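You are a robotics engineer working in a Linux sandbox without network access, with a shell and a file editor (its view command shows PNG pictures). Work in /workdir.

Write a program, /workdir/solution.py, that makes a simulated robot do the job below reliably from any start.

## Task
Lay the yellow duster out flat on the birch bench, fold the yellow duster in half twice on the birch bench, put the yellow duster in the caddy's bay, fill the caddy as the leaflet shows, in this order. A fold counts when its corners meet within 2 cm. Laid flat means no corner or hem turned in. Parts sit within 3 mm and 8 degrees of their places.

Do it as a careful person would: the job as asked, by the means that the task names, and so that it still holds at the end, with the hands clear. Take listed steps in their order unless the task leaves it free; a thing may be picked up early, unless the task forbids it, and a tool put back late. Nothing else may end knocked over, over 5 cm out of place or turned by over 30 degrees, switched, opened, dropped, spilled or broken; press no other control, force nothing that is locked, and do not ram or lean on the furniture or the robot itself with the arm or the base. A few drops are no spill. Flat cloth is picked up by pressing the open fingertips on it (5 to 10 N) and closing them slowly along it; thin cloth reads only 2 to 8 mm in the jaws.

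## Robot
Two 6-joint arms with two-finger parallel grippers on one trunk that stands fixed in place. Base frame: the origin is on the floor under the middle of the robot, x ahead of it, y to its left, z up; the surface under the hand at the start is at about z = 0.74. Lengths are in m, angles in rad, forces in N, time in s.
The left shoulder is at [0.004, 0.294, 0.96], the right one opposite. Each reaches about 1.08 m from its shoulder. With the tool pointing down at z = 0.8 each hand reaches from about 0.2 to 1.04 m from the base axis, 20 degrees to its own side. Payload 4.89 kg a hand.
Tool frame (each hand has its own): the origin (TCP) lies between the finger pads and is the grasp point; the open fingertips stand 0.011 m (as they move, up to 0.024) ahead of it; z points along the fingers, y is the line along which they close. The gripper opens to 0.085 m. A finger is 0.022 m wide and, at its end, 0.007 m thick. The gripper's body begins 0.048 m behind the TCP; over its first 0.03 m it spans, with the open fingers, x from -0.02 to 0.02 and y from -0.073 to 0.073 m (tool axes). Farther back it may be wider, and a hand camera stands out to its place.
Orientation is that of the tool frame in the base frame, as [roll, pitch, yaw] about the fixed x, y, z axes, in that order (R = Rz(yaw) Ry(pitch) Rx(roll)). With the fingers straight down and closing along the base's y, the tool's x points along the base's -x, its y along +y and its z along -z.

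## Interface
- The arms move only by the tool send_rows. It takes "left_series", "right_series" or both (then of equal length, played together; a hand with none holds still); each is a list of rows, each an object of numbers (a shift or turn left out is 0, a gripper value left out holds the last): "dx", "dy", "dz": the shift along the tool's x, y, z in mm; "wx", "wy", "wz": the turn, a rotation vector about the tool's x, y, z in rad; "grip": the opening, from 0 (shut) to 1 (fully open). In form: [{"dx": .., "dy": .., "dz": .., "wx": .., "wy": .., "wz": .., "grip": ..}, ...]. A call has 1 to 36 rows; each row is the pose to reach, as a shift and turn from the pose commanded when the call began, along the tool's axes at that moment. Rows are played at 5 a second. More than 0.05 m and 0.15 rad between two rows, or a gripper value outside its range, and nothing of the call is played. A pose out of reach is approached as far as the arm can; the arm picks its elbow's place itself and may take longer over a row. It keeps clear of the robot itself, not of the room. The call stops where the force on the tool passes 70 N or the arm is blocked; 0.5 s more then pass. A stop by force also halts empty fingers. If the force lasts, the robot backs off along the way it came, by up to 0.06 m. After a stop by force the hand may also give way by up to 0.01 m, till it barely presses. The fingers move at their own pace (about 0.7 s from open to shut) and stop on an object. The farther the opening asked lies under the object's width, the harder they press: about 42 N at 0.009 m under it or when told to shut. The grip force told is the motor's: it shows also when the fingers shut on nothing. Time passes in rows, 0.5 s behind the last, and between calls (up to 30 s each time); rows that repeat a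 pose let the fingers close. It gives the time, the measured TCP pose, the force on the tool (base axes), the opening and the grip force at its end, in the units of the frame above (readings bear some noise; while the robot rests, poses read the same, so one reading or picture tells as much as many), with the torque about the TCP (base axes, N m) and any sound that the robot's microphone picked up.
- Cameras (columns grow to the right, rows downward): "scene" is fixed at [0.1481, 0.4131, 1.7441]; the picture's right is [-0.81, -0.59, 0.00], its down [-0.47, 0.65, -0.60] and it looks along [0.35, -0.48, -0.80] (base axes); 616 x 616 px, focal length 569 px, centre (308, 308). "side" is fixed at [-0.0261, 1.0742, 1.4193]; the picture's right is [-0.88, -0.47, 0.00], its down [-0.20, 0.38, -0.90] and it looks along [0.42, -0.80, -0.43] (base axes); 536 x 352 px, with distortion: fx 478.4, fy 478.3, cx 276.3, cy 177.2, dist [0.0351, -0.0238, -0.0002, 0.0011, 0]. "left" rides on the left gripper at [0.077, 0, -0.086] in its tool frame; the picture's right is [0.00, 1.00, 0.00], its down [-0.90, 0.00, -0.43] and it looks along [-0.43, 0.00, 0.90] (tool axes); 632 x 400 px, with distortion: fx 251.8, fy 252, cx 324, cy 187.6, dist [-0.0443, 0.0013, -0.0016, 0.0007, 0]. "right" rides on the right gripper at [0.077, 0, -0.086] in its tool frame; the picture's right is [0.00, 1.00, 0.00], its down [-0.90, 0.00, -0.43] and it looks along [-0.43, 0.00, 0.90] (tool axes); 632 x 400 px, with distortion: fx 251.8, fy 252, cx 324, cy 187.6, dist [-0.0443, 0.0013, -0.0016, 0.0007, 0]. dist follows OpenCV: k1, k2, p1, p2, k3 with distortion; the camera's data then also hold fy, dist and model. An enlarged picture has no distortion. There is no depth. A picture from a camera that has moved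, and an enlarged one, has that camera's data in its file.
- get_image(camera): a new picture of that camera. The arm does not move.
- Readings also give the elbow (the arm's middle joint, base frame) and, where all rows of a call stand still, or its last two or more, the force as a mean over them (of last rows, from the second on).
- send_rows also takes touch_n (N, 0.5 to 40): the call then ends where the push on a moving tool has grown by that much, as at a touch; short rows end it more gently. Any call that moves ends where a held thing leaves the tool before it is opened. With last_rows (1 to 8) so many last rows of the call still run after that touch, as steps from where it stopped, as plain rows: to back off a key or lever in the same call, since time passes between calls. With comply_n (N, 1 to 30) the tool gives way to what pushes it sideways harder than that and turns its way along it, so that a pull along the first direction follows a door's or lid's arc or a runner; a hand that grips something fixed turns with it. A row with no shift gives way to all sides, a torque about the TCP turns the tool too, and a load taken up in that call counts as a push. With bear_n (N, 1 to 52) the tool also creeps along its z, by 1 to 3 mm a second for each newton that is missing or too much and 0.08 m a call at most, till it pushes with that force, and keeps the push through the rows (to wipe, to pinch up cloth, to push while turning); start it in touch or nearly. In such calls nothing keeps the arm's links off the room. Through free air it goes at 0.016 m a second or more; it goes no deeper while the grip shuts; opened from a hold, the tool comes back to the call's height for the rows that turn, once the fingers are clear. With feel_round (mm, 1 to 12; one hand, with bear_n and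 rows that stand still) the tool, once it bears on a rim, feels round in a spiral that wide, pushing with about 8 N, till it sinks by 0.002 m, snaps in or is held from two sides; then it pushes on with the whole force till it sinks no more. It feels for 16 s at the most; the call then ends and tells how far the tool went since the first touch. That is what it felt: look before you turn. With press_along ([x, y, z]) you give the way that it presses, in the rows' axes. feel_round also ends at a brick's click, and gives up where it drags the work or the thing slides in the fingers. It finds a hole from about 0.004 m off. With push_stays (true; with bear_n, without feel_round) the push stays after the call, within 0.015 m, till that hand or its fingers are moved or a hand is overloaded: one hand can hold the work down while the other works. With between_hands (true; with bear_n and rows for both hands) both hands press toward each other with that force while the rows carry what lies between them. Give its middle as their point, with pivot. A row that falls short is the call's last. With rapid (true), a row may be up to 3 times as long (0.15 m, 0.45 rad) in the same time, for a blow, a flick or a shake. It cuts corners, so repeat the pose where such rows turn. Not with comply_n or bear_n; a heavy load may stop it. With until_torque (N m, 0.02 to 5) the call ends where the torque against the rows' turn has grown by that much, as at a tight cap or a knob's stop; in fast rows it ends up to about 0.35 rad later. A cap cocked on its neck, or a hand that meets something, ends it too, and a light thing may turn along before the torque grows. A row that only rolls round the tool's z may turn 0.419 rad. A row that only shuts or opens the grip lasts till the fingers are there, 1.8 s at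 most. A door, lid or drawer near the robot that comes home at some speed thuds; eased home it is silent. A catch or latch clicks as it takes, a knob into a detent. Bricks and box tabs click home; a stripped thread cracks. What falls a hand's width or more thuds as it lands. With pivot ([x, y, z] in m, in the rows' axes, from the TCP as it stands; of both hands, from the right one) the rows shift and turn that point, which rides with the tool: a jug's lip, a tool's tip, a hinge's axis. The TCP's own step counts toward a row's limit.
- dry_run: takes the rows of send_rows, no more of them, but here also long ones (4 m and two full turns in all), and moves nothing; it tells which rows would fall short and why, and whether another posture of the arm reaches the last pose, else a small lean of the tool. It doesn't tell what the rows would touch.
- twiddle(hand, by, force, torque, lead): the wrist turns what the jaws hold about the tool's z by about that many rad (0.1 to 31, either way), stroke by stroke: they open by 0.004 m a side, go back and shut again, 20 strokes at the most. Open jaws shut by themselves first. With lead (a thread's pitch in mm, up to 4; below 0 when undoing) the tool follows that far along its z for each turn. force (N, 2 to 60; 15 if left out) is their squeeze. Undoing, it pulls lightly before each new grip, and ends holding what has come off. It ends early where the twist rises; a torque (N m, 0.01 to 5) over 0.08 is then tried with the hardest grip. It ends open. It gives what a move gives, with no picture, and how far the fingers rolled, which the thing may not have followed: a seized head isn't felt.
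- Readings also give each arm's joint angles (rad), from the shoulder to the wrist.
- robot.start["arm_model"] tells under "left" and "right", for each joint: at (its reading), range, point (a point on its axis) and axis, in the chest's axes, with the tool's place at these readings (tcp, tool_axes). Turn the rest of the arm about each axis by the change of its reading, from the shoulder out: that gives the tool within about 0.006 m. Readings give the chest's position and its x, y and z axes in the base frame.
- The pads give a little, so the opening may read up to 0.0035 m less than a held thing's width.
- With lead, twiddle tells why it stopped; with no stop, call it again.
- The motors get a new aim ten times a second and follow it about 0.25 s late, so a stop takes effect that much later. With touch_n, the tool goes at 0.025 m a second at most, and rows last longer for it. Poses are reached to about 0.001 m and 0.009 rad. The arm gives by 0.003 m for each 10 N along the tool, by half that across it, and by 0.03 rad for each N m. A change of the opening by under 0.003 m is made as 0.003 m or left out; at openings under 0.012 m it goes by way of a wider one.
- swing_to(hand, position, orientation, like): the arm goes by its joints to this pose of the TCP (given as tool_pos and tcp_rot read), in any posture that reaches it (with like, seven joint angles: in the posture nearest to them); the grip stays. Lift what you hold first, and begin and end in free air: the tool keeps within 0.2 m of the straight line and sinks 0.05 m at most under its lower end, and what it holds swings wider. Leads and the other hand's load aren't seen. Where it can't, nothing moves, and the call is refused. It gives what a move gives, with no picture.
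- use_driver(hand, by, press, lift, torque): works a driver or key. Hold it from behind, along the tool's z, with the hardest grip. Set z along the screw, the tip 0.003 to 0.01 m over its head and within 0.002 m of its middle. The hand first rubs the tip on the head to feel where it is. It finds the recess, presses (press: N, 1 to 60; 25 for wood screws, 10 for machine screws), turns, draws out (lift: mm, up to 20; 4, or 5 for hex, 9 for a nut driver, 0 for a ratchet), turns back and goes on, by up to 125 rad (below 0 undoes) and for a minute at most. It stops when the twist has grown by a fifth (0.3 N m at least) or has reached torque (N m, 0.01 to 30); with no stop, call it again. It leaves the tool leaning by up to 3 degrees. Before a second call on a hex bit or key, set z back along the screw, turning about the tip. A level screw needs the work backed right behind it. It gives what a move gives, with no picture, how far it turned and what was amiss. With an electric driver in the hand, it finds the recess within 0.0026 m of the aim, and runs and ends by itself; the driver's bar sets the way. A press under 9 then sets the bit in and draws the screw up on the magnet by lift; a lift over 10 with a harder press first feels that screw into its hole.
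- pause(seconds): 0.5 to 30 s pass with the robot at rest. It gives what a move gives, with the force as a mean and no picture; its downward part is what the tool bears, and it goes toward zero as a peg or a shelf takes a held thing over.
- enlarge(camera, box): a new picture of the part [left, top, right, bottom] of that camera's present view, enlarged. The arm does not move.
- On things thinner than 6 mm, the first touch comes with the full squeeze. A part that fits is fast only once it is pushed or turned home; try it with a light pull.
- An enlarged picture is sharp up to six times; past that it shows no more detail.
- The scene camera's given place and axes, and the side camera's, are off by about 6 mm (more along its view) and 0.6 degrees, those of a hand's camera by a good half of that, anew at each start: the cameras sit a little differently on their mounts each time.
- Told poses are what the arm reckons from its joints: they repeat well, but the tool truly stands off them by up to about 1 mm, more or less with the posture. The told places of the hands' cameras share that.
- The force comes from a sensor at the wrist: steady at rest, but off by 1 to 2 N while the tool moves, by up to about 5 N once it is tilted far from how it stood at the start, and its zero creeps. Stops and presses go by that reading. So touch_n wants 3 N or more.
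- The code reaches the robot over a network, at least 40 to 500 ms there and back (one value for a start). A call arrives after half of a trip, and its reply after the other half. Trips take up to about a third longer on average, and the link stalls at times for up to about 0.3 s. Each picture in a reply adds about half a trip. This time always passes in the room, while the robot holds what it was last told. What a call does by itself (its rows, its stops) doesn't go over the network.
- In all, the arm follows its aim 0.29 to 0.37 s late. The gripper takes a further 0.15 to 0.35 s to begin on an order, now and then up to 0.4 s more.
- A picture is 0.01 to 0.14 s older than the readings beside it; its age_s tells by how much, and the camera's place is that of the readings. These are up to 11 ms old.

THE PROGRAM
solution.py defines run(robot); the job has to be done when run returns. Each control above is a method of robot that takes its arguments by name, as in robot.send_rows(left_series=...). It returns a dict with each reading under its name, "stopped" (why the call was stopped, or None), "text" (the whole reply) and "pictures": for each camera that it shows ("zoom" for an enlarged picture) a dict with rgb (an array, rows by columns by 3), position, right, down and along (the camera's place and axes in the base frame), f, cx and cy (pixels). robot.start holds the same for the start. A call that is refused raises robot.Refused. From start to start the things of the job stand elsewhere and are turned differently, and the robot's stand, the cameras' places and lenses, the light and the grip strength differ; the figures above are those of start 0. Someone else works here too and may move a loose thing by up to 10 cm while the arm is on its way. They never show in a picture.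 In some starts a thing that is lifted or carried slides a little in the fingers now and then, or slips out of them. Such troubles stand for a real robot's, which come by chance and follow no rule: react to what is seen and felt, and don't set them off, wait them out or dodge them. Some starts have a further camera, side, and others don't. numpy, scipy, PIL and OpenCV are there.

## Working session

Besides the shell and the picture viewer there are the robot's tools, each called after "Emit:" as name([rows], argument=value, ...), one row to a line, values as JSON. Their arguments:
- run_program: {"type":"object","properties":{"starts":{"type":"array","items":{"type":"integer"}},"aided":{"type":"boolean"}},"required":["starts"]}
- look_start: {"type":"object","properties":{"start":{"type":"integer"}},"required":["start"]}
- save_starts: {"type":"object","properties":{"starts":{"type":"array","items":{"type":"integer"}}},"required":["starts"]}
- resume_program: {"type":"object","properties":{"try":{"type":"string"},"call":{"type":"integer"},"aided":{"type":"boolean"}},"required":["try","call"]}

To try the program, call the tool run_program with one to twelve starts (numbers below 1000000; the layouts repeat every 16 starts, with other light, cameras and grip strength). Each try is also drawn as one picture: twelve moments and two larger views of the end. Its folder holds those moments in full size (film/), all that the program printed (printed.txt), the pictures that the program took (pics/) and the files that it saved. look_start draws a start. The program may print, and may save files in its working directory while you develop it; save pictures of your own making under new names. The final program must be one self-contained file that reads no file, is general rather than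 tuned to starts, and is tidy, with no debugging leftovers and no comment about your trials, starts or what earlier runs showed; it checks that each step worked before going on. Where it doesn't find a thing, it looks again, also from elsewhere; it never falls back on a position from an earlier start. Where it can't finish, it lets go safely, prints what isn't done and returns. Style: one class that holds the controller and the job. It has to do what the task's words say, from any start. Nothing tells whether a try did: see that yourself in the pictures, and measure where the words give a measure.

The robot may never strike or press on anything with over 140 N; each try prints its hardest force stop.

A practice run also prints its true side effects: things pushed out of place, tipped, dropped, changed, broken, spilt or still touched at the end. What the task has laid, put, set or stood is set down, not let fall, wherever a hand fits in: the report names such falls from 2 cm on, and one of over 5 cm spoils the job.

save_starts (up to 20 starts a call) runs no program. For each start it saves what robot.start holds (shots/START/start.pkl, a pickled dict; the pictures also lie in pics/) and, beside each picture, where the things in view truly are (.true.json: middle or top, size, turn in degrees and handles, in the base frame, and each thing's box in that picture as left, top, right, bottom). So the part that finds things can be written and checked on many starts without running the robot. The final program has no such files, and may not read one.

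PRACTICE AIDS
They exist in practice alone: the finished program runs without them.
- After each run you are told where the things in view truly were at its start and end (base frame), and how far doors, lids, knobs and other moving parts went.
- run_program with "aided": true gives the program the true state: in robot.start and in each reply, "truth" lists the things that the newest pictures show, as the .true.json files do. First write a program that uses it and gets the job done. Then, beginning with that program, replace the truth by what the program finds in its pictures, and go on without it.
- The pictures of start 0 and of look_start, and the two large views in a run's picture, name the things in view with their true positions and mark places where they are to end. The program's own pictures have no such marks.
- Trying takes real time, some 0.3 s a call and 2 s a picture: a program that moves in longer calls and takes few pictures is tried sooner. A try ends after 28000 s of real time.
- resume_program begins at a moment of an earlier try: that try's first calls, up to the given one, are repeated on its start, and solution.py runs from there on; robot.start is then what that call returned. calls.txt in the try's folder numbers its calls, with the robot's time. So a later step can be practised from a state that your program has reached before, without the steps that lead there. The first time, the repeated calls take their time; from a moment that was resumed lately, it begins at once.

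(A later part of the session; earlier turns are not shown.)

```bash
cd /workdir/dev; ls; wc -l src/*; cat src/60_cloth.py
```

```text
base.py
build.sh
cal6.py
chk_ik.py
cl0.py
col.py
d11.py
d6.pkl
devlib.py
dv.py
e1.py
e10.py
e11.py
e12.py
e13.py
e14.py
e2.py
e3.py
e4.py
e5.py
e6.py
e7.py
e8.py
e9.py
ed.py
lg.sh
lib.py
log.txt
m1.py
m2.py
old_60_cloth.txt
p1.py
queue.txt
r1.py
r2.py
r3.py
r4.py
room.py
s1.py
sm.py
src
src_bak1
start.pkl
t1.py
t10.py
t11.py
t12.py
t13.py
t14.py
t15.py
t16.py
t17.py
t18.py
t19.py
t2.py
t20.py
t21.py
t3.py
t4.py
t5.py
t6.py
t7.py
t8.py
t9.py
tones.pkl
v1.py
vc.py
vf.py
vl.py
vl2.py
vs.py
vz.py
   23 src/00_head.py
  154 src/10_geom.py
   65 src/20_cam.py
   92 src/25_paint.py
   65 src/27_room.py
  108 src/30_caddy.py
   78 src/35_duster.py
  165 src/40_parts.py
  146 src/50_ctl.py
  196 src/55_room.py
  305 src/60_cloth.py
  278 src/70_fill.py
    4 src/90_run.py
 1679 total

    # ------------------------------------------------------------ carrying cloth

    @staticmethod
    def hands_at(plan, stations):
        """The poses of a plan's hands at stations.

        A station is the place between their fingertips, the heading and length of their line, and their lean backward.
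        """
        return {hand: np.array([tip_pose((*((x, y) + side * gap / 2 * way(line)), z), line + plan.twists[hand],
                                         -side * plan.splays[hand] * way(line) - tilt * way(plan.drag), 0)
                                for x, y, z, line, gap, tilt in stations])
                for hand, side in zip(HANDS, (1, -1)) if hand in plan.pinches}

    @staticmethod
    def laying(plan, gap):
        """The stations of a plan's course, each given by how far it is before and above the end, and by its lean."""
        return [(*(plan.end[:2] - back * way(plan.drag)), plan.end[2] + up, plan.line, gap, tilt) for back, up, tilt in plan.course]

    def pinch_choices(self, hand, holds):
        """Places, poses and costs of the ways in which a hand can pinch at one of these holds (place, yaw, cost)."""
        choices = [(at_height(place, BAY_FLOOR if self.in_bay(place) else BENCH), yaw + turn, cost + abs(lean), lean)
                   for place, yaw, cost in holds for turn in (0, np.pi) for lean in (0, -0.25, 0.25, -0.45, 0.45, -0.6, 0.6, -0.75, 0.75)]
        poses = self.unwound(hand, [tip_pose(place + at_height(0.006 * np.sign(lean) * way(yaw), 0.005 + 0.011 * abs(np.sin(lean))),
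                                             yaw, lean * way(yaw), PINCH) for place, yaw, _, lean in choices])
        clear = np.minimum(self.clearance(hand, poses, PINCH), self.clearance(hand, raised(poses, 0.06), PINCH)) > 0.004
        return (np.array([choice[0] for choice in choices])[clear], poses[clear],
                np.array([choice[2] for choice in choices])[clear])

    def two_hand_plans(self, holds, ends):
        """Ways for the two hands to take cloth by two holds to one of the ends, with their costs.

        An end is the place between the hands, the heading of the drag, that from the first hold to the second, a course and
        a cost. While their fingers close the hands draw nearer, so as not to tug the cloth from under each other.
        """
        for order in ((0, 1), (1, 0)):
            places, poses, costs = zip(*(self.pinch_choices(hand, holds[number]) for hand, number in zip(HANDS, order)))
            if not all(map(len, poses)):
                continue
            between = self.apart(*poses, PINCH, crosswise=True)
            for end, drag, line, course, cost in ends:
                line = line + np.pi * order[1]
                turn = wrap(line - heading(places[0][0] - places[1][0]))
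                if abs(turn) > 2.1 or np.sin(line) < -0.3:
                    continue
                left, right = (np.where(np.abs(poses[k][:, 3] + turn - self.pan(hand, end)) < 2.8, costs[k], np.inf)
                               for k, hand in enumerate(HANDS))
                total = left[:, None] + right + 0.2 * abs(turn) + np.where(between > 0.008, -8 * np.minimum(between, 0.04), np.inf)
                for i, j in zip(*np.unravel_index(np.argsort(total, axis=None)[:8], total.shape)):
                    pinches, pair = {"left": poses[0][i], "right": poses[1][j]}, np.array([places[0][i], places[1][j]])
                    closing = at_height(across(way([pose[3] for pose in pinches.values()])), 0)
                    nearer = np.clip(length(pair[0] - pair[1]) / 2 - 0.04, 0, PINCH / 2)
                    shifts = nearer * closing * np.sum(closing * unit(pair[::-1] - pair), 1, keepdims=True)
                    span = np.subtract(*(pair + shifts))
                    yield SimpleNamespace(pinches=pinches, shifts=dict(zip(HANDS, shifts)), middle=(pair + shifts).mean(0),
                                          first=heading(span), line=heading(span) + wrap(line - heading(span)), gap=length(span),
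                                          end=end, drag=drag, course=course, cost=cost + total[i, j])

    def one_hand_plans(self, holds, ends):
        """Ways for the left hand to take cloth by a hold to one of the ends, whose heading here is the cloth's turn."""
        for (place, pose, cost), (end, drag, turn, course, more) in itertools.product(zip(*self.pinch_choices("left", holds)), ends):
            if abs(pose[3] + wrap(turn) - self.pan("left", end)) < 2.8:
                yield SimpleNamespace(pinches={"left": pose}, shifts={"left": 0 * UP}, middle=place, first=0, line=wrap(turn), gap=0,
                                      end=end, drag=drag, course=course, cost=cost + more + 0.2 * abs(wrap(turn)) + 0.1 * abs(pose[3]))

    def plan_carry(self, holds, ends):
        """The best way to pinch cloth at one or two holds, lift it and lay it down; or None."""
        plans = self.two_hand_plans(holds, ends) if len(holds) == 2 else self.one_hand_plans(holds[0], ends)
        return next((plan for plan in sorted(plans, key=lambda plan: plan.cost)[:60] if plan.cost < np.inf and self.plan_way(plan)), None)

    @staticmethod
    def spreading(plan):
        """How the hands shift while their fingers open on the cloth: the inner ones stay where they are."""
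        sides = (1, -1) if len(plan.pinches) == 2 else (0,)
        return {hand: PINCH / 2 * at_height(side * way(plan.line), np.sin(plan.splays[hand])) for hand, side in zip(plan.pinches, sides)}

    def room_to_lay(self, plan, gap):
        """Whether the hands have room to lay the cloth with this gap between them, and to let it go."""
        ways = self.hands_at(plan, self.laying(plan, gap))
        opened = {hand: raised(ways[hand][-1], 1, shift - 0.005 * UP) for hand, shift in self.spreading(plan).items()}
        return self.leeway(ways, 0.02).min() > 0.006 and (plan.course[-1][2] or self.leeway(opened, PINCH).min() > 0.004)

    def plan_way(self, plan):
        """Complete a plan with the hands' way from the pinches to where they lay the cloth; tells whether one is clear."""
        lay = self.laying(plan, plan.gap)
        lifted = np.array([*plan.middle[:2], min(lay[0][2], BENCH + 0.2), plan.first, plan.gap, 0])
        over = np.linspace(lifted, lay[0], 2 + int(abs(plan.line - plan.first) / 0.35))
        plan.twists = {hand: pose[3] - plan.first for hand, pose in plan.pinches.items()}
        for splays in sorted(itertools.product((0, 0.25, 0.5), (0, 0.25, 0.45, 0.6)), key=sum) if plan.gap else [(0, 0)]:
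            plan.splays = dict(zip(HANDS, splays))
            if not self.room_to_lay(plan, plan.gap):
                continue
            ways = {hand: np.vstack([raised(plan.pinches[hand], 1, plan.shifts[hand] + 0.03 * UP), poses])
                    for hand, poses in self.hands_at(plan, [*over, *lay[1:]]).items()}
            rows = self.rows_through(ways, 0.24, {hand: poses[0] for hand, poses in ways.items()})
            if self.leeway(rows, 0.012).min() > 0.004:
                plan.lift = {hand: poses[:1 + len(over)] for hand, poses in ways.items()}
                return True
        return False

    def lead(self, goals, speed, **options):
        if stopped := self.move(goals, speed, **options):
            raise RuntimeError(f"the arms were stopped: {stopped}")

    def stroke(self, shifts, openings, force, wait=3, count=9):
        """Press the fingertips on the cloth, and shift the hands while the fingers go from one opening to another."""
        progress = np.array([0] * wait + [*np.linspace(0, 1, count), 1, 1])
        rows = {hand: [raised(self.aim[hand], share, shift) for share in [0, *progress[:-1]]]
                for hand, shift in shifts.items()}
        return self.play(rows, np.interp(progress, (0, 1), openings), bear_n=force)

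    def holding(self, hands):
        return [hand for hand in hands if self.width(hand) > 0.0006]

    def pinch(self, plan):
        """Press the open fingertips on the cloth, close them along it and lift it a little; tells whether all hands hold some.

        A pinch that stays wide has caught a bridge of cloth, which is apt to slip; it is made anew.
        """
        hands = list(plan.pinches)
        self.travel({hand: raised(pose, 0.06) for hand, pose in plan.pinches.items()}, PINCH)
        for slide, force in ((0, 5.5), (0.004, 8), (-0.003, 5)):
            self.lead({hand: raised(plan.pinches[hand], -slide, unit(plan.shifts[hand])) for hand in hands}, 0.08)
            self.stroke({hand: plan.shifts[hand] for hand in hands}, (PINCH, 0), force, 6)
            low, first = dict(self.aim), [self.width(hand) for hand in hands]
            self.lead({hand: [raised(low[hand], 0.012), *[raised(low[hand], 0.025)] * 2] for hand in hands}, 0.03)
            self.log('pinched', first, [self.width(hand) for hand in hands], None, hands)
            hands = [hand for hand in hands if not 0.0006 < self.width(hand) < (0.012 if slide < 0 else 0.0055)]
            if not hands:
                return True
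            hands = list(plan.pinches) if slide < 0 else hands
            self.lead({hand: raised(self.aim[hand], -0.023) for hand in hands}, 0.06)
            self.smooth_out({hand: -plan.shifts[hand] for hand in hands}, 0.07 if slide < 0 else 0.01)
        return False

    def smooth_out(self, shifts, rise=0.07, draw=0.0):
        """Let go by spreading the pinched cloth flat under the fingertips, draw it away from the robot, and lift the hands off it."""
        self.stroke(shifts, (0, PINCH), 4.5, 5 if draw else 3)
        if draw:
            self.film('opened')
            self.lead({hand: [self.aim[hand] + (draw, 0, 0, 0, 0, 0)] for hand in shifts}, 0.08, bear_n=4.5)
        self.lead({hand: raised(self.aim[hand], rise) for hand in shifts}, 0.1)

    def tips(self, hand):
        return self.aim[hand][:3] + tip_reach(self.opening[hand]) * axes_of(self.aim[hand])[:, 2]

    def stretch(self, plan):
        """Draw the hanging cloth taut between the hands."""
        gaps = [gap for gap in np.arange(plan.gap, min(plan.gap + 0.25, 1.3 * DUSTER), 0.01) if self.room_to_lay(plan, gap)]
        if len(gaps) > 1:
            self.move(self.hands_at(plan, self.laying(plan, max(gaps))[:1]), 0.012, touch_n=3)
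            self.log('stretch', plan.gap, max(gaps), length(self.tips("left") - self.tips("right")), self.force('left'), self.force('right'))
            plan.gap = max(length(self.tips("left") - self.tips("right")) - 0.006, plan.gap)
            self.move(self.hands_at(plan, self.laying(plan, plan.gap)[:1]), 0.05)

    def carry(self, plan):
        """Pinch the cloth, lift it, lay it down and let it go; tells whether the hands got hold of it."""
        hands = list(plan.pinches)
        self.note(pinches=plan.pinches, **getattr(plan, 'notes', {}))
        self.log('plan', 'cost', plan.cost, 'splay', plan.splays, 'first', plan.first, 'line', plan.line, 'drag', plan.drag, plan.end, len(plan.course))
        if not self.pinch(plan):
            return False
        self.lead(plan.lift, 0.14)
        if len(self.holding(hands)) == 2:
            self.stretch(plan)
        self.log('hang', [self.width(hand) for hand in hands])
        stations, draw = np.array(self.laying(plan, plan.gap)[1:]), 0
        if not plan.course[-1][2] and len(self.holding(hands)) == 2 and plan.gap > 0.13 and self.early:
            draw = plan.end[0] - self.corner[0] - self.early
            stations = np.array([stations[0], *stations[-2:] - (draw, 0, 0, 0, 0, 0)])
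            stations[1, 0] += 0.02
        self.log('draw', draw)
        self.lead(self.hands_at(plan, stations), 0.12)
        self.duster, self.spine = plan.end[:2] - 0.4 * min(plan.course[0][0], DUSTER) * way(plan.drag), plan.drag
        if plan.course[-1][2]:
            self.set_grip(hands, [0.016] * 3)
            self.lead({hand: raised(self.aim[hand], -0.05, axes_of(self.aim[hand])[:, 2]) for hand in hands}, 0.06)
        else:
            self.smooth_out(self.spreading(plan), draw=draw)
        return True

    # ------------------------------------------------------------ the duster

    def see_duster(self):
        """Find the duster, look at it from four sides and trace it; the caddy is sighted on the way."""
        for near in (self.duster, *(self.corner + offset for offset in ((0.22, 0.9), (0.22, 0.45), (0.45, 0.9)))):
            self.face("left", at_height(near, BENCH), 0.46)
            grid = plan_grid(near - 0.32, near + 0.32, 0.002)
            cells = grid[largest_patch(ndimage.binary_closing(duster_cover(self.look("left"), grid, BENCH) > 0.4, iterations=2))]
            if len(cells) > 1500:
                break
        else:
            raise RuntimeError("the duster isn't to be seen")
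        self.sight_caddy(self.look("left", box_round(on_caddy(self.caddy, DOT_PLACES.mean(0)), (0.15, 0.15, 0))))
        low, high = cells.min(0) - 0.015, cells.max(0) + 0.015
        self.duster = (low + high) / 2
        floor = BAY_FLOOR if self.in_bay(self.duster) else BENCH
        half = (high - low) / 2
        views = self.look_round("left", at_height(self.duster, floor + 0.01), (*half, 0.01), np.clip(2.7 * half.max(), 0.3, 0.43),
                                0.27 * way(np.radians([0, 90, 180, 270])))
        return trace_duster(views, plan_grid(low - 0.01, high + 0.01, 0.001), floor)

    def in_bay(self, places):
        offsets = turned(places - on_caddy(self.caddy, BAY_MIDDLE)[:2], -self.caddy[2])
        return np.all(np.abs(offsets) < np.add(BAY_HALF, 0.003))

    def lane(self, depth, width):
        """The y of the freest strip of bench of this size along its front edge, rather near the right arm."""
        places = self.corner[1] + np.arange(0.72, 1.12, 0.005)
        strips = places[:, None, None] * (0, 1) + plan_grid((0, -width / 2), (depth + 0.01, width / 2 + 0.001), width / 20).reshape(-1, 2)
        points = at_height(strips + (self.corner[0], 0), BENCH + 0.003)
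        gaps = np.min([self.room_gap(points), box_gap(points, at_height(self.caddy, BENCH), self.caddy[2], [*CADDY_HALF, 1])], (0, 2))
        return places[np.argmin(25 * np.maximum(0.045 - gaps, 0) + places)]

    def over_edge(self, hang, width, tilt=0.0):
        """Ends for cloth of this size: it is hung before the bench and drawn up over the edge, which turns its hem out.

        Each is the hands' last place, their course and a cost.
        """
        ends = []
        for short, aside, lean in itertools.product((0, 0.025, 0.05, 0.08), (0, 0.02), (0.2, 0.5)):
            depth = hang + 0.025 - short
            end = (self.corner[0] + depth, self.lane(depth + 0.015, width) + aside, BENCH + 0.006 + 0.01 * tilt)
            course = [(depth + 0.02, hang + 0.01, lean), (depth + 0.02, 0.08, lean), (depth - 0.05, 0.045, max(lean / 2, tilt)),
                      (0.04, 0.022, tilt), (0, 0, tilt)]
            ends.append((np.array(end), course, 15 * short + 10 * aside + lean))
        return ends

    @staticmethod
    def holds_at(duster, point, sense, deeper):
        """Ways to pinch the cloth along its outline, just after a point of that (sense 1) or just before it (-1)."""
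        holds = []
        for skip, cost in ((0.01, 0), (0.03, 0.8), (0.05, 1.1)):
            first, last = np.take(duster.outline, sorted(point + sense * round(run / STRIDE) for run in (skip, skip + PINCH)), 0, mode="wrap")
            inward = across(unit(last - first))
            holds += [((first + last) / 2 + (0.012 + deeper + 0.02 * abs(turn)) * inward, heading(inward) + turn, cost + 2 * abs(turn))
                      for turn in (0, -0.4, 0.4)]
        return holds

    def spread(self, duster, deeper):
        """Take the duster by the ends of its best hem and lay it down anew; else pull it to where both hands reach it."""
        for score, first, last in find_hems(duster)[:14]:
            hang = np.hypot(DUSTER - 0.012, 0.7 * max(DUSTER - length(duster.outline[last] - duster.outline[first]), 0))
            plan = self.plan_carry([self.holds_at(duster, first, 1, deeper), self.holds_at(duster, last, -1, deeper)],
                                   [(end, 0, np.pi / 2, *rest) for end, *rest in self.over_edge(hang, DUSTER + 0.02)])
            self.log('hem', round(score, 3), duster.outline[[first, last]].round(3).tolist(), plan and plan.cost)
            if plan:
                plan.notes = dict(hem=[(duster.outline[first],), (duster.outline[last],)])
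                return self.carry(plan)
        angles, inward = corner_angles(duster.outline)
        end = np.array([self.corner[0] + 0.27, self.lane(0.27, 0.2), BENCH + 0.006])
        for point in np.argsort(angles + 30 * duster.thickness)[::4]:
            plan = self.plan_carry([self.holds_at(duster, point, 1, deeper) + self.holds_at(duster, point, -1, deeper)],
                                   [(end, 0, np.pi - inward[point], [(0.18, 0.3, 0), (0.04, 0.022, 0), (0, 0, 0)], 0)])
            if plan:
                return self.carry(plan)
        raise RuntimeError("the duster lies where no hand can take it")

    @staticmethod
    def fold_holds(first, second, deeper=0.0):
        """The holds at the two ends of a fold's line."""
        return [[(place + (0.017 + deeper) * unit(other - place), heading(other - place), 0)]
                for place, other in ((first, second), (second, first))]

    def fold_plan(self, corners, deeper, folds):
        middles = (corners + np.roll(corners, 1, 0)) / 2
        lines = sorted([middles[::2], middles[1::2]], key=lambda line: length(line[1] - line[0]))[:2 - folds]
        ends = [(end, 0, line, *rest) for end, *rest in self.over_edge(DUSTER / 2 + 0.01, DUSTER / (1 + folds) + 0.02, 0.6)[:4]
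                for line in (np.pi / 2, -np.pi / 2)]
        plans = [self.plan_carry(self.fold_holds(*line, deeper + 0.003 * folds), ends) for line in lines]
        if folds and ('o' in self.variant or not any(plans)):
            along = heading(np.subtract(*lines[0]))
            plans = [self.plan_carry([[(lines[0].mean(0), along, 0)]], [(end, drag, line - along, *rest) for end, drag, line, *rest in ends])]
        if not any(plans):
            raise RuntimeError("the hands have no room to fold the duster")
        return min(filter(None, plans), key=lambda plan: plan.cost)

    def fold(self, duster, deeper, folds):
        """Halve the duster, which has so many folds: pinch it at the ends of the new fold, lift it and lay it down."""
        return self.carry(self.fold_plan(four_corners(duster.outline), deeper, folds))

    def stow(self, duster, deeper, variant):
        """Take the folded duster by its last fold and lay it in the bay."""
        corners = four_corners(duster.outline)
        k = np.argmax((corners + np.roll(corners, -1, 0)) @ way(self.spine))
        first, second, third, fourth = np.roll(corners, -k, 0)
        along, outward = unit(second - first), unit(first + second - third - fourth)
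        depth, bay = length(first + second - third - fourth) / 2, on_caddy(self.caddy, BAY_MIDDLE)[:2]
        course = lambda hang, run, tilt, above: [(run, hang + above, 0), (run, hang, 0), (0.04, 0.022, tilt), (0, 0, tilt)]
        drags = self.caddy[2] + np.arange(4) * np.pi / 2
        if variant == 'A':
            holds = [[((first + second) / 2 - (0.010 + deeper) * outward, heading(outward), 0)]]
            ends = [(at_height(bay + (depth / 2 - 0.018) * way(drag), BAY_FLOOR + 0.009), drag, drag - heading(outward), course(depth - 0.005, depth, 0, 0.04), 0) for drag in drags]
        elif variant == 'B':
            holds = [[((first + second) / 2 - (0.02 + deeper) * outward, heading(along), 0)]]
            ends = [(at_height(bay + (depth / 2 - 0.025) * way(drag), BAY_FLOOR + 0.014), drag, drag - heading(outward), course(depth - 0.03, depth - 0.015, 0.5, 0.04), 0) for drag in drags]
        else:
            holds = self.fold_holds(first - (0.02 + deeper) * outward, second - (0.02 + deeper) * outward, 0.005)
            ends = [(at_height(bay + (depth / 2 - 0.025) * way(drag), BAY_FLOOR + 0.014), drag, drag + np.pi / 2, course(depth - 0.03, depth - 0.015, 0.5, 0.04), 0) for drag in drags]
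        plan = self.plan_carry(holds, ends)
        if not plan:
            raise RuntimeError("the hands have no room to put the duster in the bay")
        if variant != 'A':
            plan.shifts = dict.fromkeys(plan.pinches, at_height(-0.02 * outward, 0))
        return self.carry(plan)
```

```bash
cd /workdir/dev; cat src/35_duster.py; cat e14.py; cat devlib.py
```

```text
# ---------------------------------------------------------------- the duster

DUSTER = 0.275                     # its side
PINCH = 0.05                       # the opening from which the fingers pinch it up
STRIDE = 0.002                     # between the points of its outline


def duster_cover(view, grid, floor):
    """From 0 to 1: how surely the duster covers each cell of a map of the bench in a view."""
    rgb = sample(view.rgb, project(view, at_height(grid, floor + 0.001)))
    tone = tones(cv2.GaussianBlur(rgb.astype(np.float32), (0, 0), 0.8))
    yellow = tone[..., 2] - tone[..., 1]
    wood = np.percentile(yellow[(rgb.max(-1) > 50) & (tone[..., 1] > 0.1)], 20)
    return np.clip((yellow - wood - 0.1) / 0.4, 0, 1) * (tone[..., 1] > 0) * (rgb.max(-1) > 12)


def trace_duster(views, grid, floor):
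    """The duster's outline (anticlockwise), its thickness just inside each point of that, and its map of heights."""
    step = grid[1, 0, 0] - grid[0, 0, 0]
    cover = np.mean([duster_cover(view, grid, floor) for view in views], 0)
    mask = largest_patch(ndimage.binary_opening(cover > 0.5))
    heights, agreement = height_map(views, grid, floor + np.concatenate([np.arange(-2, 12), np.arange(12, 56, 1.5)]) / 1000)
    heights = np.where(agreement > 0.15, heights - floor, 0.02)
    contours = cv2.findContours(np.uint8(mask), cv2.RETR_EXTERNAL, cv2.CHAIN_APPROX_NONE)[0]
    cells = ndimage.gaussian_filter1d(max(contours, key=len)[:, 0, ::-1] * 1.0, 1.5, axis=0, mode="wrap")
    if np.sum(across(cells) * np.roll(cells, -1, 0)) < 0:
        cells = cells[::-1]
    run = np.concatenate([[0], np.cumsum(length(np.diff(cells, axis=0)))])
    cells = np.stack([np.interp(np.arange(0, run[-1], STRIDE / step), run, column) for column in cells.T], 1)
    inward = way(corner_angles(cells, 0.012)[1])
    thickness = np.median([ndimage.map_coordinates(heights, (cells + inward * depth / step).T, order=0)
                           for depth in (0.005, 0.008, 0.011)], 0)
    return SimpleNamespace(outline=grid[0, 0] + cells * step, thickness=thickness, cells=grid[mask], heights=heights[mask],
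                           H=heights, A=agreement, cover=cover)


def corner_angles(outline, span=0.022):
    """The inner angle at each point of an outline, and the heading that halves it."""
    count = round(span / STRIDE)
    ahead, behind = (heading(np.roll(outline, shift, 0) - outline) for shift in (-count, count))
    angles = (behind - ahead) % (2 * np.pi)
    return angles, ahead + angles / 2


def find_hems(duster):
    """Stretches of the outline to take the duster by, the most promising first.

    Each is a score and the numbers of its first and last point.
    """
    outline, count = duster.outline, len(duster.outline)
    thin = np.clip((0.007 - duster.thickness) / 0.004, 0, 1)
    angles = corner_angles(outline)[0]
    corners = np.flatnonzero((angles == ndimage.minimum_filter1d(angles, 15, mode="wrap")) & (angles < 2.1))
    sure = np.exp(-(np.maximum(angles - 1.6, 0) / 0.35) ** 2) * (0.5 + 0.5 * ndimage.uniform_filter1d(thin, 21, mode="wrap"))
    ends = sorted({*corners, *(i for i in range(0, count, 6) if angles[i] > 2.3)})
    hems = []
    for first, last in itertools.permutations(ends, 2):
        between = np.arange(first, first + (last - first) % count + 1) % count
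        run = len(between) * STRIDE
        if length(outline[last] - outline[first]) < 0.14 or run > 1.08 * DUSTER or not {first, last} & {*corners}:
            continue
        kink = np.abs(angles[between[10:-10]] - np.pi).max()
        chance = (0.35 + 0.65 * np.clip(thin[between].mean() / 0.45, 0, 1)) / (1 + (kink / 0.6) ** 4)
        worth = run + sum(0.1 * sure[i] if i in corners else 0.04 * (thin[i] - 1) for i in (first, last))
        hems.append((chance * worth, first, last))
    chosen = []
    for score, *ends in sorted(hems, reverse=True):
        if all(length(outline[ends] - outline[others]).max() > 0.025 for _, *others in chosen):
            chosen.append((score, *ends))
    return chosen


def four_corners(outline):
    """The corners (anticlockwise) of a four-sided outline."""
    slant = np.radians(cv2.minAreaRect(np.float32(outline))[2]) + np.pi / 4
    return outline[np.argmax(outline @ way(slant + np.arange(4) * np.pi / 2).T, 0)]
def run(robot):
    k=which_shot(robot); j=shot_dev(robot,k); j.variant,stow=dict(l.split(':') for l in open('/workdir/dev/queue.txt').read().split())[str(k)].split(',')
    pickle.dump(dict(robot.start),open('start.pkl','wb'))
    try:
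        j.log('VARIANT',j.variant,stow); j.move({h:j.parked(h) for h in HANDS})
        done=0; fails=0; N=8
        for it in range(N+1):
            j.tag='it%d'%it; j.filming=it in(1,2,3)
            d=j.see_duster(); T=j.shape_log(d,'%s stage %d'%(j.tag,done))
            ok=[True,T.open>=0.95,T.half<0.04 and T.open>0.44,T.quarter<0.05 and T.open>0.2,T.bay]
            done=next(n for n in (done+1,done,0) if ok[n])
            if done==4 or it==N: break
            deeper=0.006*(fails%3)
            got=j.stow(d,deeper,stow) if done==3 else j.fold(d,deeper,done-1) if done else j.spread(d,deeper)
            fails=0 if got else fails+1
    except Exception as e:
        import traceback; j.log('ERR',traceback.format_exc())


import pickle, time
np.set_printoptions(precision=4,suppress=True,linewidth=200)
class Spy:
    "wraps the robot: logs calls, keeps the truth"
    def __init__(s,robot):
        s._r=robot; s.start=robot.start; s.Refused=robot.Refused; s.truth=robot.start.get('truth'); s.n=0; s.f=open('log.txt','a',buffering=1); s.t=0
    def __getattr__(s,k):
        f=getattr(s._r,k)
        def g(**kw):
            r=f(**kw); s.n+=1; s.t=r.get('time_s',s.t)
            if r.get('truth'): s.truth=r['truth']
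            odd=[l[:170] for l in r['text'].split('\n') if not l.startswith(('left_','right_','chest','time_s','left joints','right joints','taken','stops so far')) and ' times; it has' not in l]
            if odd and 'changed by as much' not in odd[0]: s.log('   !',k,odd)
            return r
        return g
    def log(s,*a): print(f'[{s.n} {s.t:.0f}]',*a,file=s.f)
    def thing(s,n):
        t=[t for t in (s.truth or []) if n in t['name']]
        return t[0] if t else None
class Dev(CaddyJob):
    def __init__(s,robot,origin=None,call=0):
        spy=Spy(robot); now=dict(robot.start)
        if origin:
            spy.start=pickle.load(open('/workdir/runs/%s/start.pkl'%origin,'rb'))
        else: pickle.dump(dict(robot.start),open('start.pkl','wb'))
        super().__init__(spy); s.k=0; s.log=s.robot.log; s.tag=''
        if origin:
            s.reading.update(now); s.aim={h:s.measured(h) for h in HANDS}; s.opening={h:s.width(h) for h in HANDS}
            import glob
            V=[pickle.load(open(f,'rb')) for f in sorted(glob.glob('/workdir/runs/%s/view*.pkl'%origin))]
            s.restore([v for v in V if v['call']<=call][-1]['state'])
    def restore(s,S):
        s.corner,s.caddy,s.board,s.wood,s.mount=S['corner'],S['caddy'],S['board'],S['wood'],S['mounts']
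        s.blocks={k:spatial.ConvexHull(p) for k,p in S['blocks'].items()}
        s.duster,s.spine=S.get('duster'),S.get('spine')
        for p,q in zip(s.parts,S['parts']): p.foot,p.axis,p.seated=q
    def look(s,hand,at=None):
        v=super().look(hand,at); s.k+=1; v.hand,v.pose,v.opening=hand,s.measured(hand),s.width(hand)
        d={k:x for k,x in vars(v).items() if isinstance(x,(np.ndarray,tuple,str,float)) and (k=='rgb' or np.size(x)<100)}; d['state']=dict(duster=s.duster,spine=s.spine,corner=s.corner,caddy=s.caddy,board=s.board,blocks={k:h.points for k,h in s.blocks.items()},wood=s.wood,mounts=s.mount,parts=[(p.foot,p.axis,p.seated) for p in s.parts])
        d['rgb']=cv2.imencode('.png',v.rgb)[1]; d['truth']=s.robot.truth; d['call']=s.robot.n; d['tag']=s.tag; d['mount']=s.mount[hand]
        pickle.dump(d,open('view%03d.pkl'%s.k,'wb')); return v
    def cl(s,tag=''):
        t=s.robot.thing('duster')
        if t: s.log(tag,'duster',t['own_corners'],t['lies_open'],t['top_z'])
    def st(s,h,tag=''): s.log(tag,h,s.measured(h),'err',(s.measured(h)-s.aim[h])[:3]*1000,'F',s.force(h),'w',s.width(h))
    def note(s,**k):
        pickle.dump(k,open('note%03d.pkl'%s.k,'wb'))
    def film(s,tag):
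        if getattr(s,'filming',False):
            for c in ('side','scene'):
                if c in s.robot.start['pictures']:
                    cv2.imwrite('film%03d_%s.jpg'%(s.robot.n,tag),s.robot.get_image(camera=c)['pictures'][c]['rgb'][...,::-1]); break
    def true_room(s):
        T=s.robot.thing; b=np.array(T('bench')['top'][:2]); s.corner=b-np.array(BENCH_SIZE)/2
        c=T('finishing caddy'); bay=np.array(T('bay')['top']); s.caddy=np.array([*c['centre'][:2],heading(bay-c['centre'])-np.pi/2])
        P=s.corner+np.array([[0.48,1.16],[0.47,1.2],[0.43,1.25],[0.35,1.28],[0.32,1.26],[0.29,1.23],[0.28,1.17],[0.35,1.09],[0.41,1.08],[0.45,1.08]])
        s.blocks={'shirt':spatial.ConvexHull(np.vstack([at_height(P,BENCH-0.05),at_height(P,BENCH+0.04),at_height((P+P.mean(0))/2,BENCH+0.08)]))}
        l=T('leaflet')
        if l:
            y=np.radians(l['yaw'])+np.pi/2; c=np.array(l['centre'][:2])
            s.blocks['leaflet']=spatial.ConvexHull([at_height(c+turned((x,w),y),z) for w in(-.21,.21) for x,z in((-.097,BENCH-.05),(-.097,BENCH+.005),(.097,BENCH-.05),(.097,1.005),(.07,1.005))])
    def true_part(s,p):
        n={'white':'clear'}.get(p.paint,p.paint); T=[t for t in (s.robot.truth or []) if n in t['name'] and t['name'].split()[-1] in('bottle','jar','brush')]
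        if not T: return None
        return T[0] if p.foot is None else min(T,key=lambda t:length(np.array(t['centre'])-p.foot))
    def ptext(s,p):
        if p.foot is None: return p.paint[:4]+' NONE'
        t=s.true_part(p); e=(p.foot+p.axis*p.kind.height/2-t['centre'])*1000 if t else np.zeros(3)
        return '%s %.2f e%.1f,%.1f,%.1f t%.0f/%s'%(p.paint[:4],getattr(p,'fit',0),*e,np.degrees(np.arccos(p.axis[2])),t and t['tilt'])
    def parts_log(s,n): s.log('parts',n,s.board,' | '.join(s.ptext(p) for p in s.parts if not p.seated))
    def part_log(s,p,f): s.log('inspect',f,s.ptext(p),p.foot)
    def true_stage(s):
        t=s.robot.thing('duster')
        if not t: return None
        c=np.array(t['own_corners']); d=length(c[:,None]-c[None])
        half=min(max(d[0,1],d[2,3]),max(d[0,3],d[1,2])); inb=s.in_bay(np.array(t['centre'][:2]))
        return SimpleNamespace(open=t['lies_open'],half=half,quarter=d.max(),top=t['top_z'],bay=inb,cz=c[:,2].max())
    def shape_log(s,d,tag):
        c=four_corners(d.outline); r=cv2.minAreaRect(np.float32(d.outline)); T=s.true_stage()
        s.log('SHAPE',tag,'area %.3f'%(len(d.cells)*1e-6/DUSTER**2),'rect',np.sort(r[1]).round(3),'sides',length(c-np.roll(c,1,0)).round(3),'diag',length(c-np.roll(c,2,0))[:2].round(3),'h98 %.3f'%np.percentile(d.heights,98),
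              'TRUE',T and 'open %.2f half %.3f quarter %.3f top %.3f cz %.3f bay %d'%(T.open,T.half,T.quarter,T.top,T.cz,T.bay))
        return T
def shot_dev(robot,k):
    import json,glob
    j=Dev.__new__(Dev); spy=Spy(robot); now=dict(robot.start); spy.start=pickle.load(open(f'/workdir/shots/{k}/start.pkl','rb'))
    CaddyJob.__init__(j,spy); j.k=0; j.log=spy.log; j.tag=''; j.reading.update(now); j.aim={h:j.measured(h) for h in HANDS}; j.opening={h:j.width(h) for h in HANDS}
    T={}
    for f in glob.glob(f'/workdir/shots/{k}/pics/*.true.json'):
        J=json.load(open(f)); J=J if isinstance(J,list) else [v for v in J.values() if isinstance(v,list)][0]
        for t in J: T[t['name']]=t
    spy.truth=list(T.values()); j.true_room(); j.duster=j.corner+(.2,.93); return j
def pop_variant():
    import os,fcntl
    with open('/workdir/dev/queue.txt','r+') as f:
        fcntl.flock(f,fcntl.LOCK_EX); L=f.read().split('\n'); f.seek(0); f.truncate(); f.write('\n'.join(L[1:])); return L[0]
def which_shot(robot):
    return next(k for k in range(16) if np.allclose(pickle.load(open(f'/workdir/shots/{k}/start.pkl','rb'))['pictures']['left']['position'],robot.start['pictures']['left']['position'],atol=3e-4))
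```

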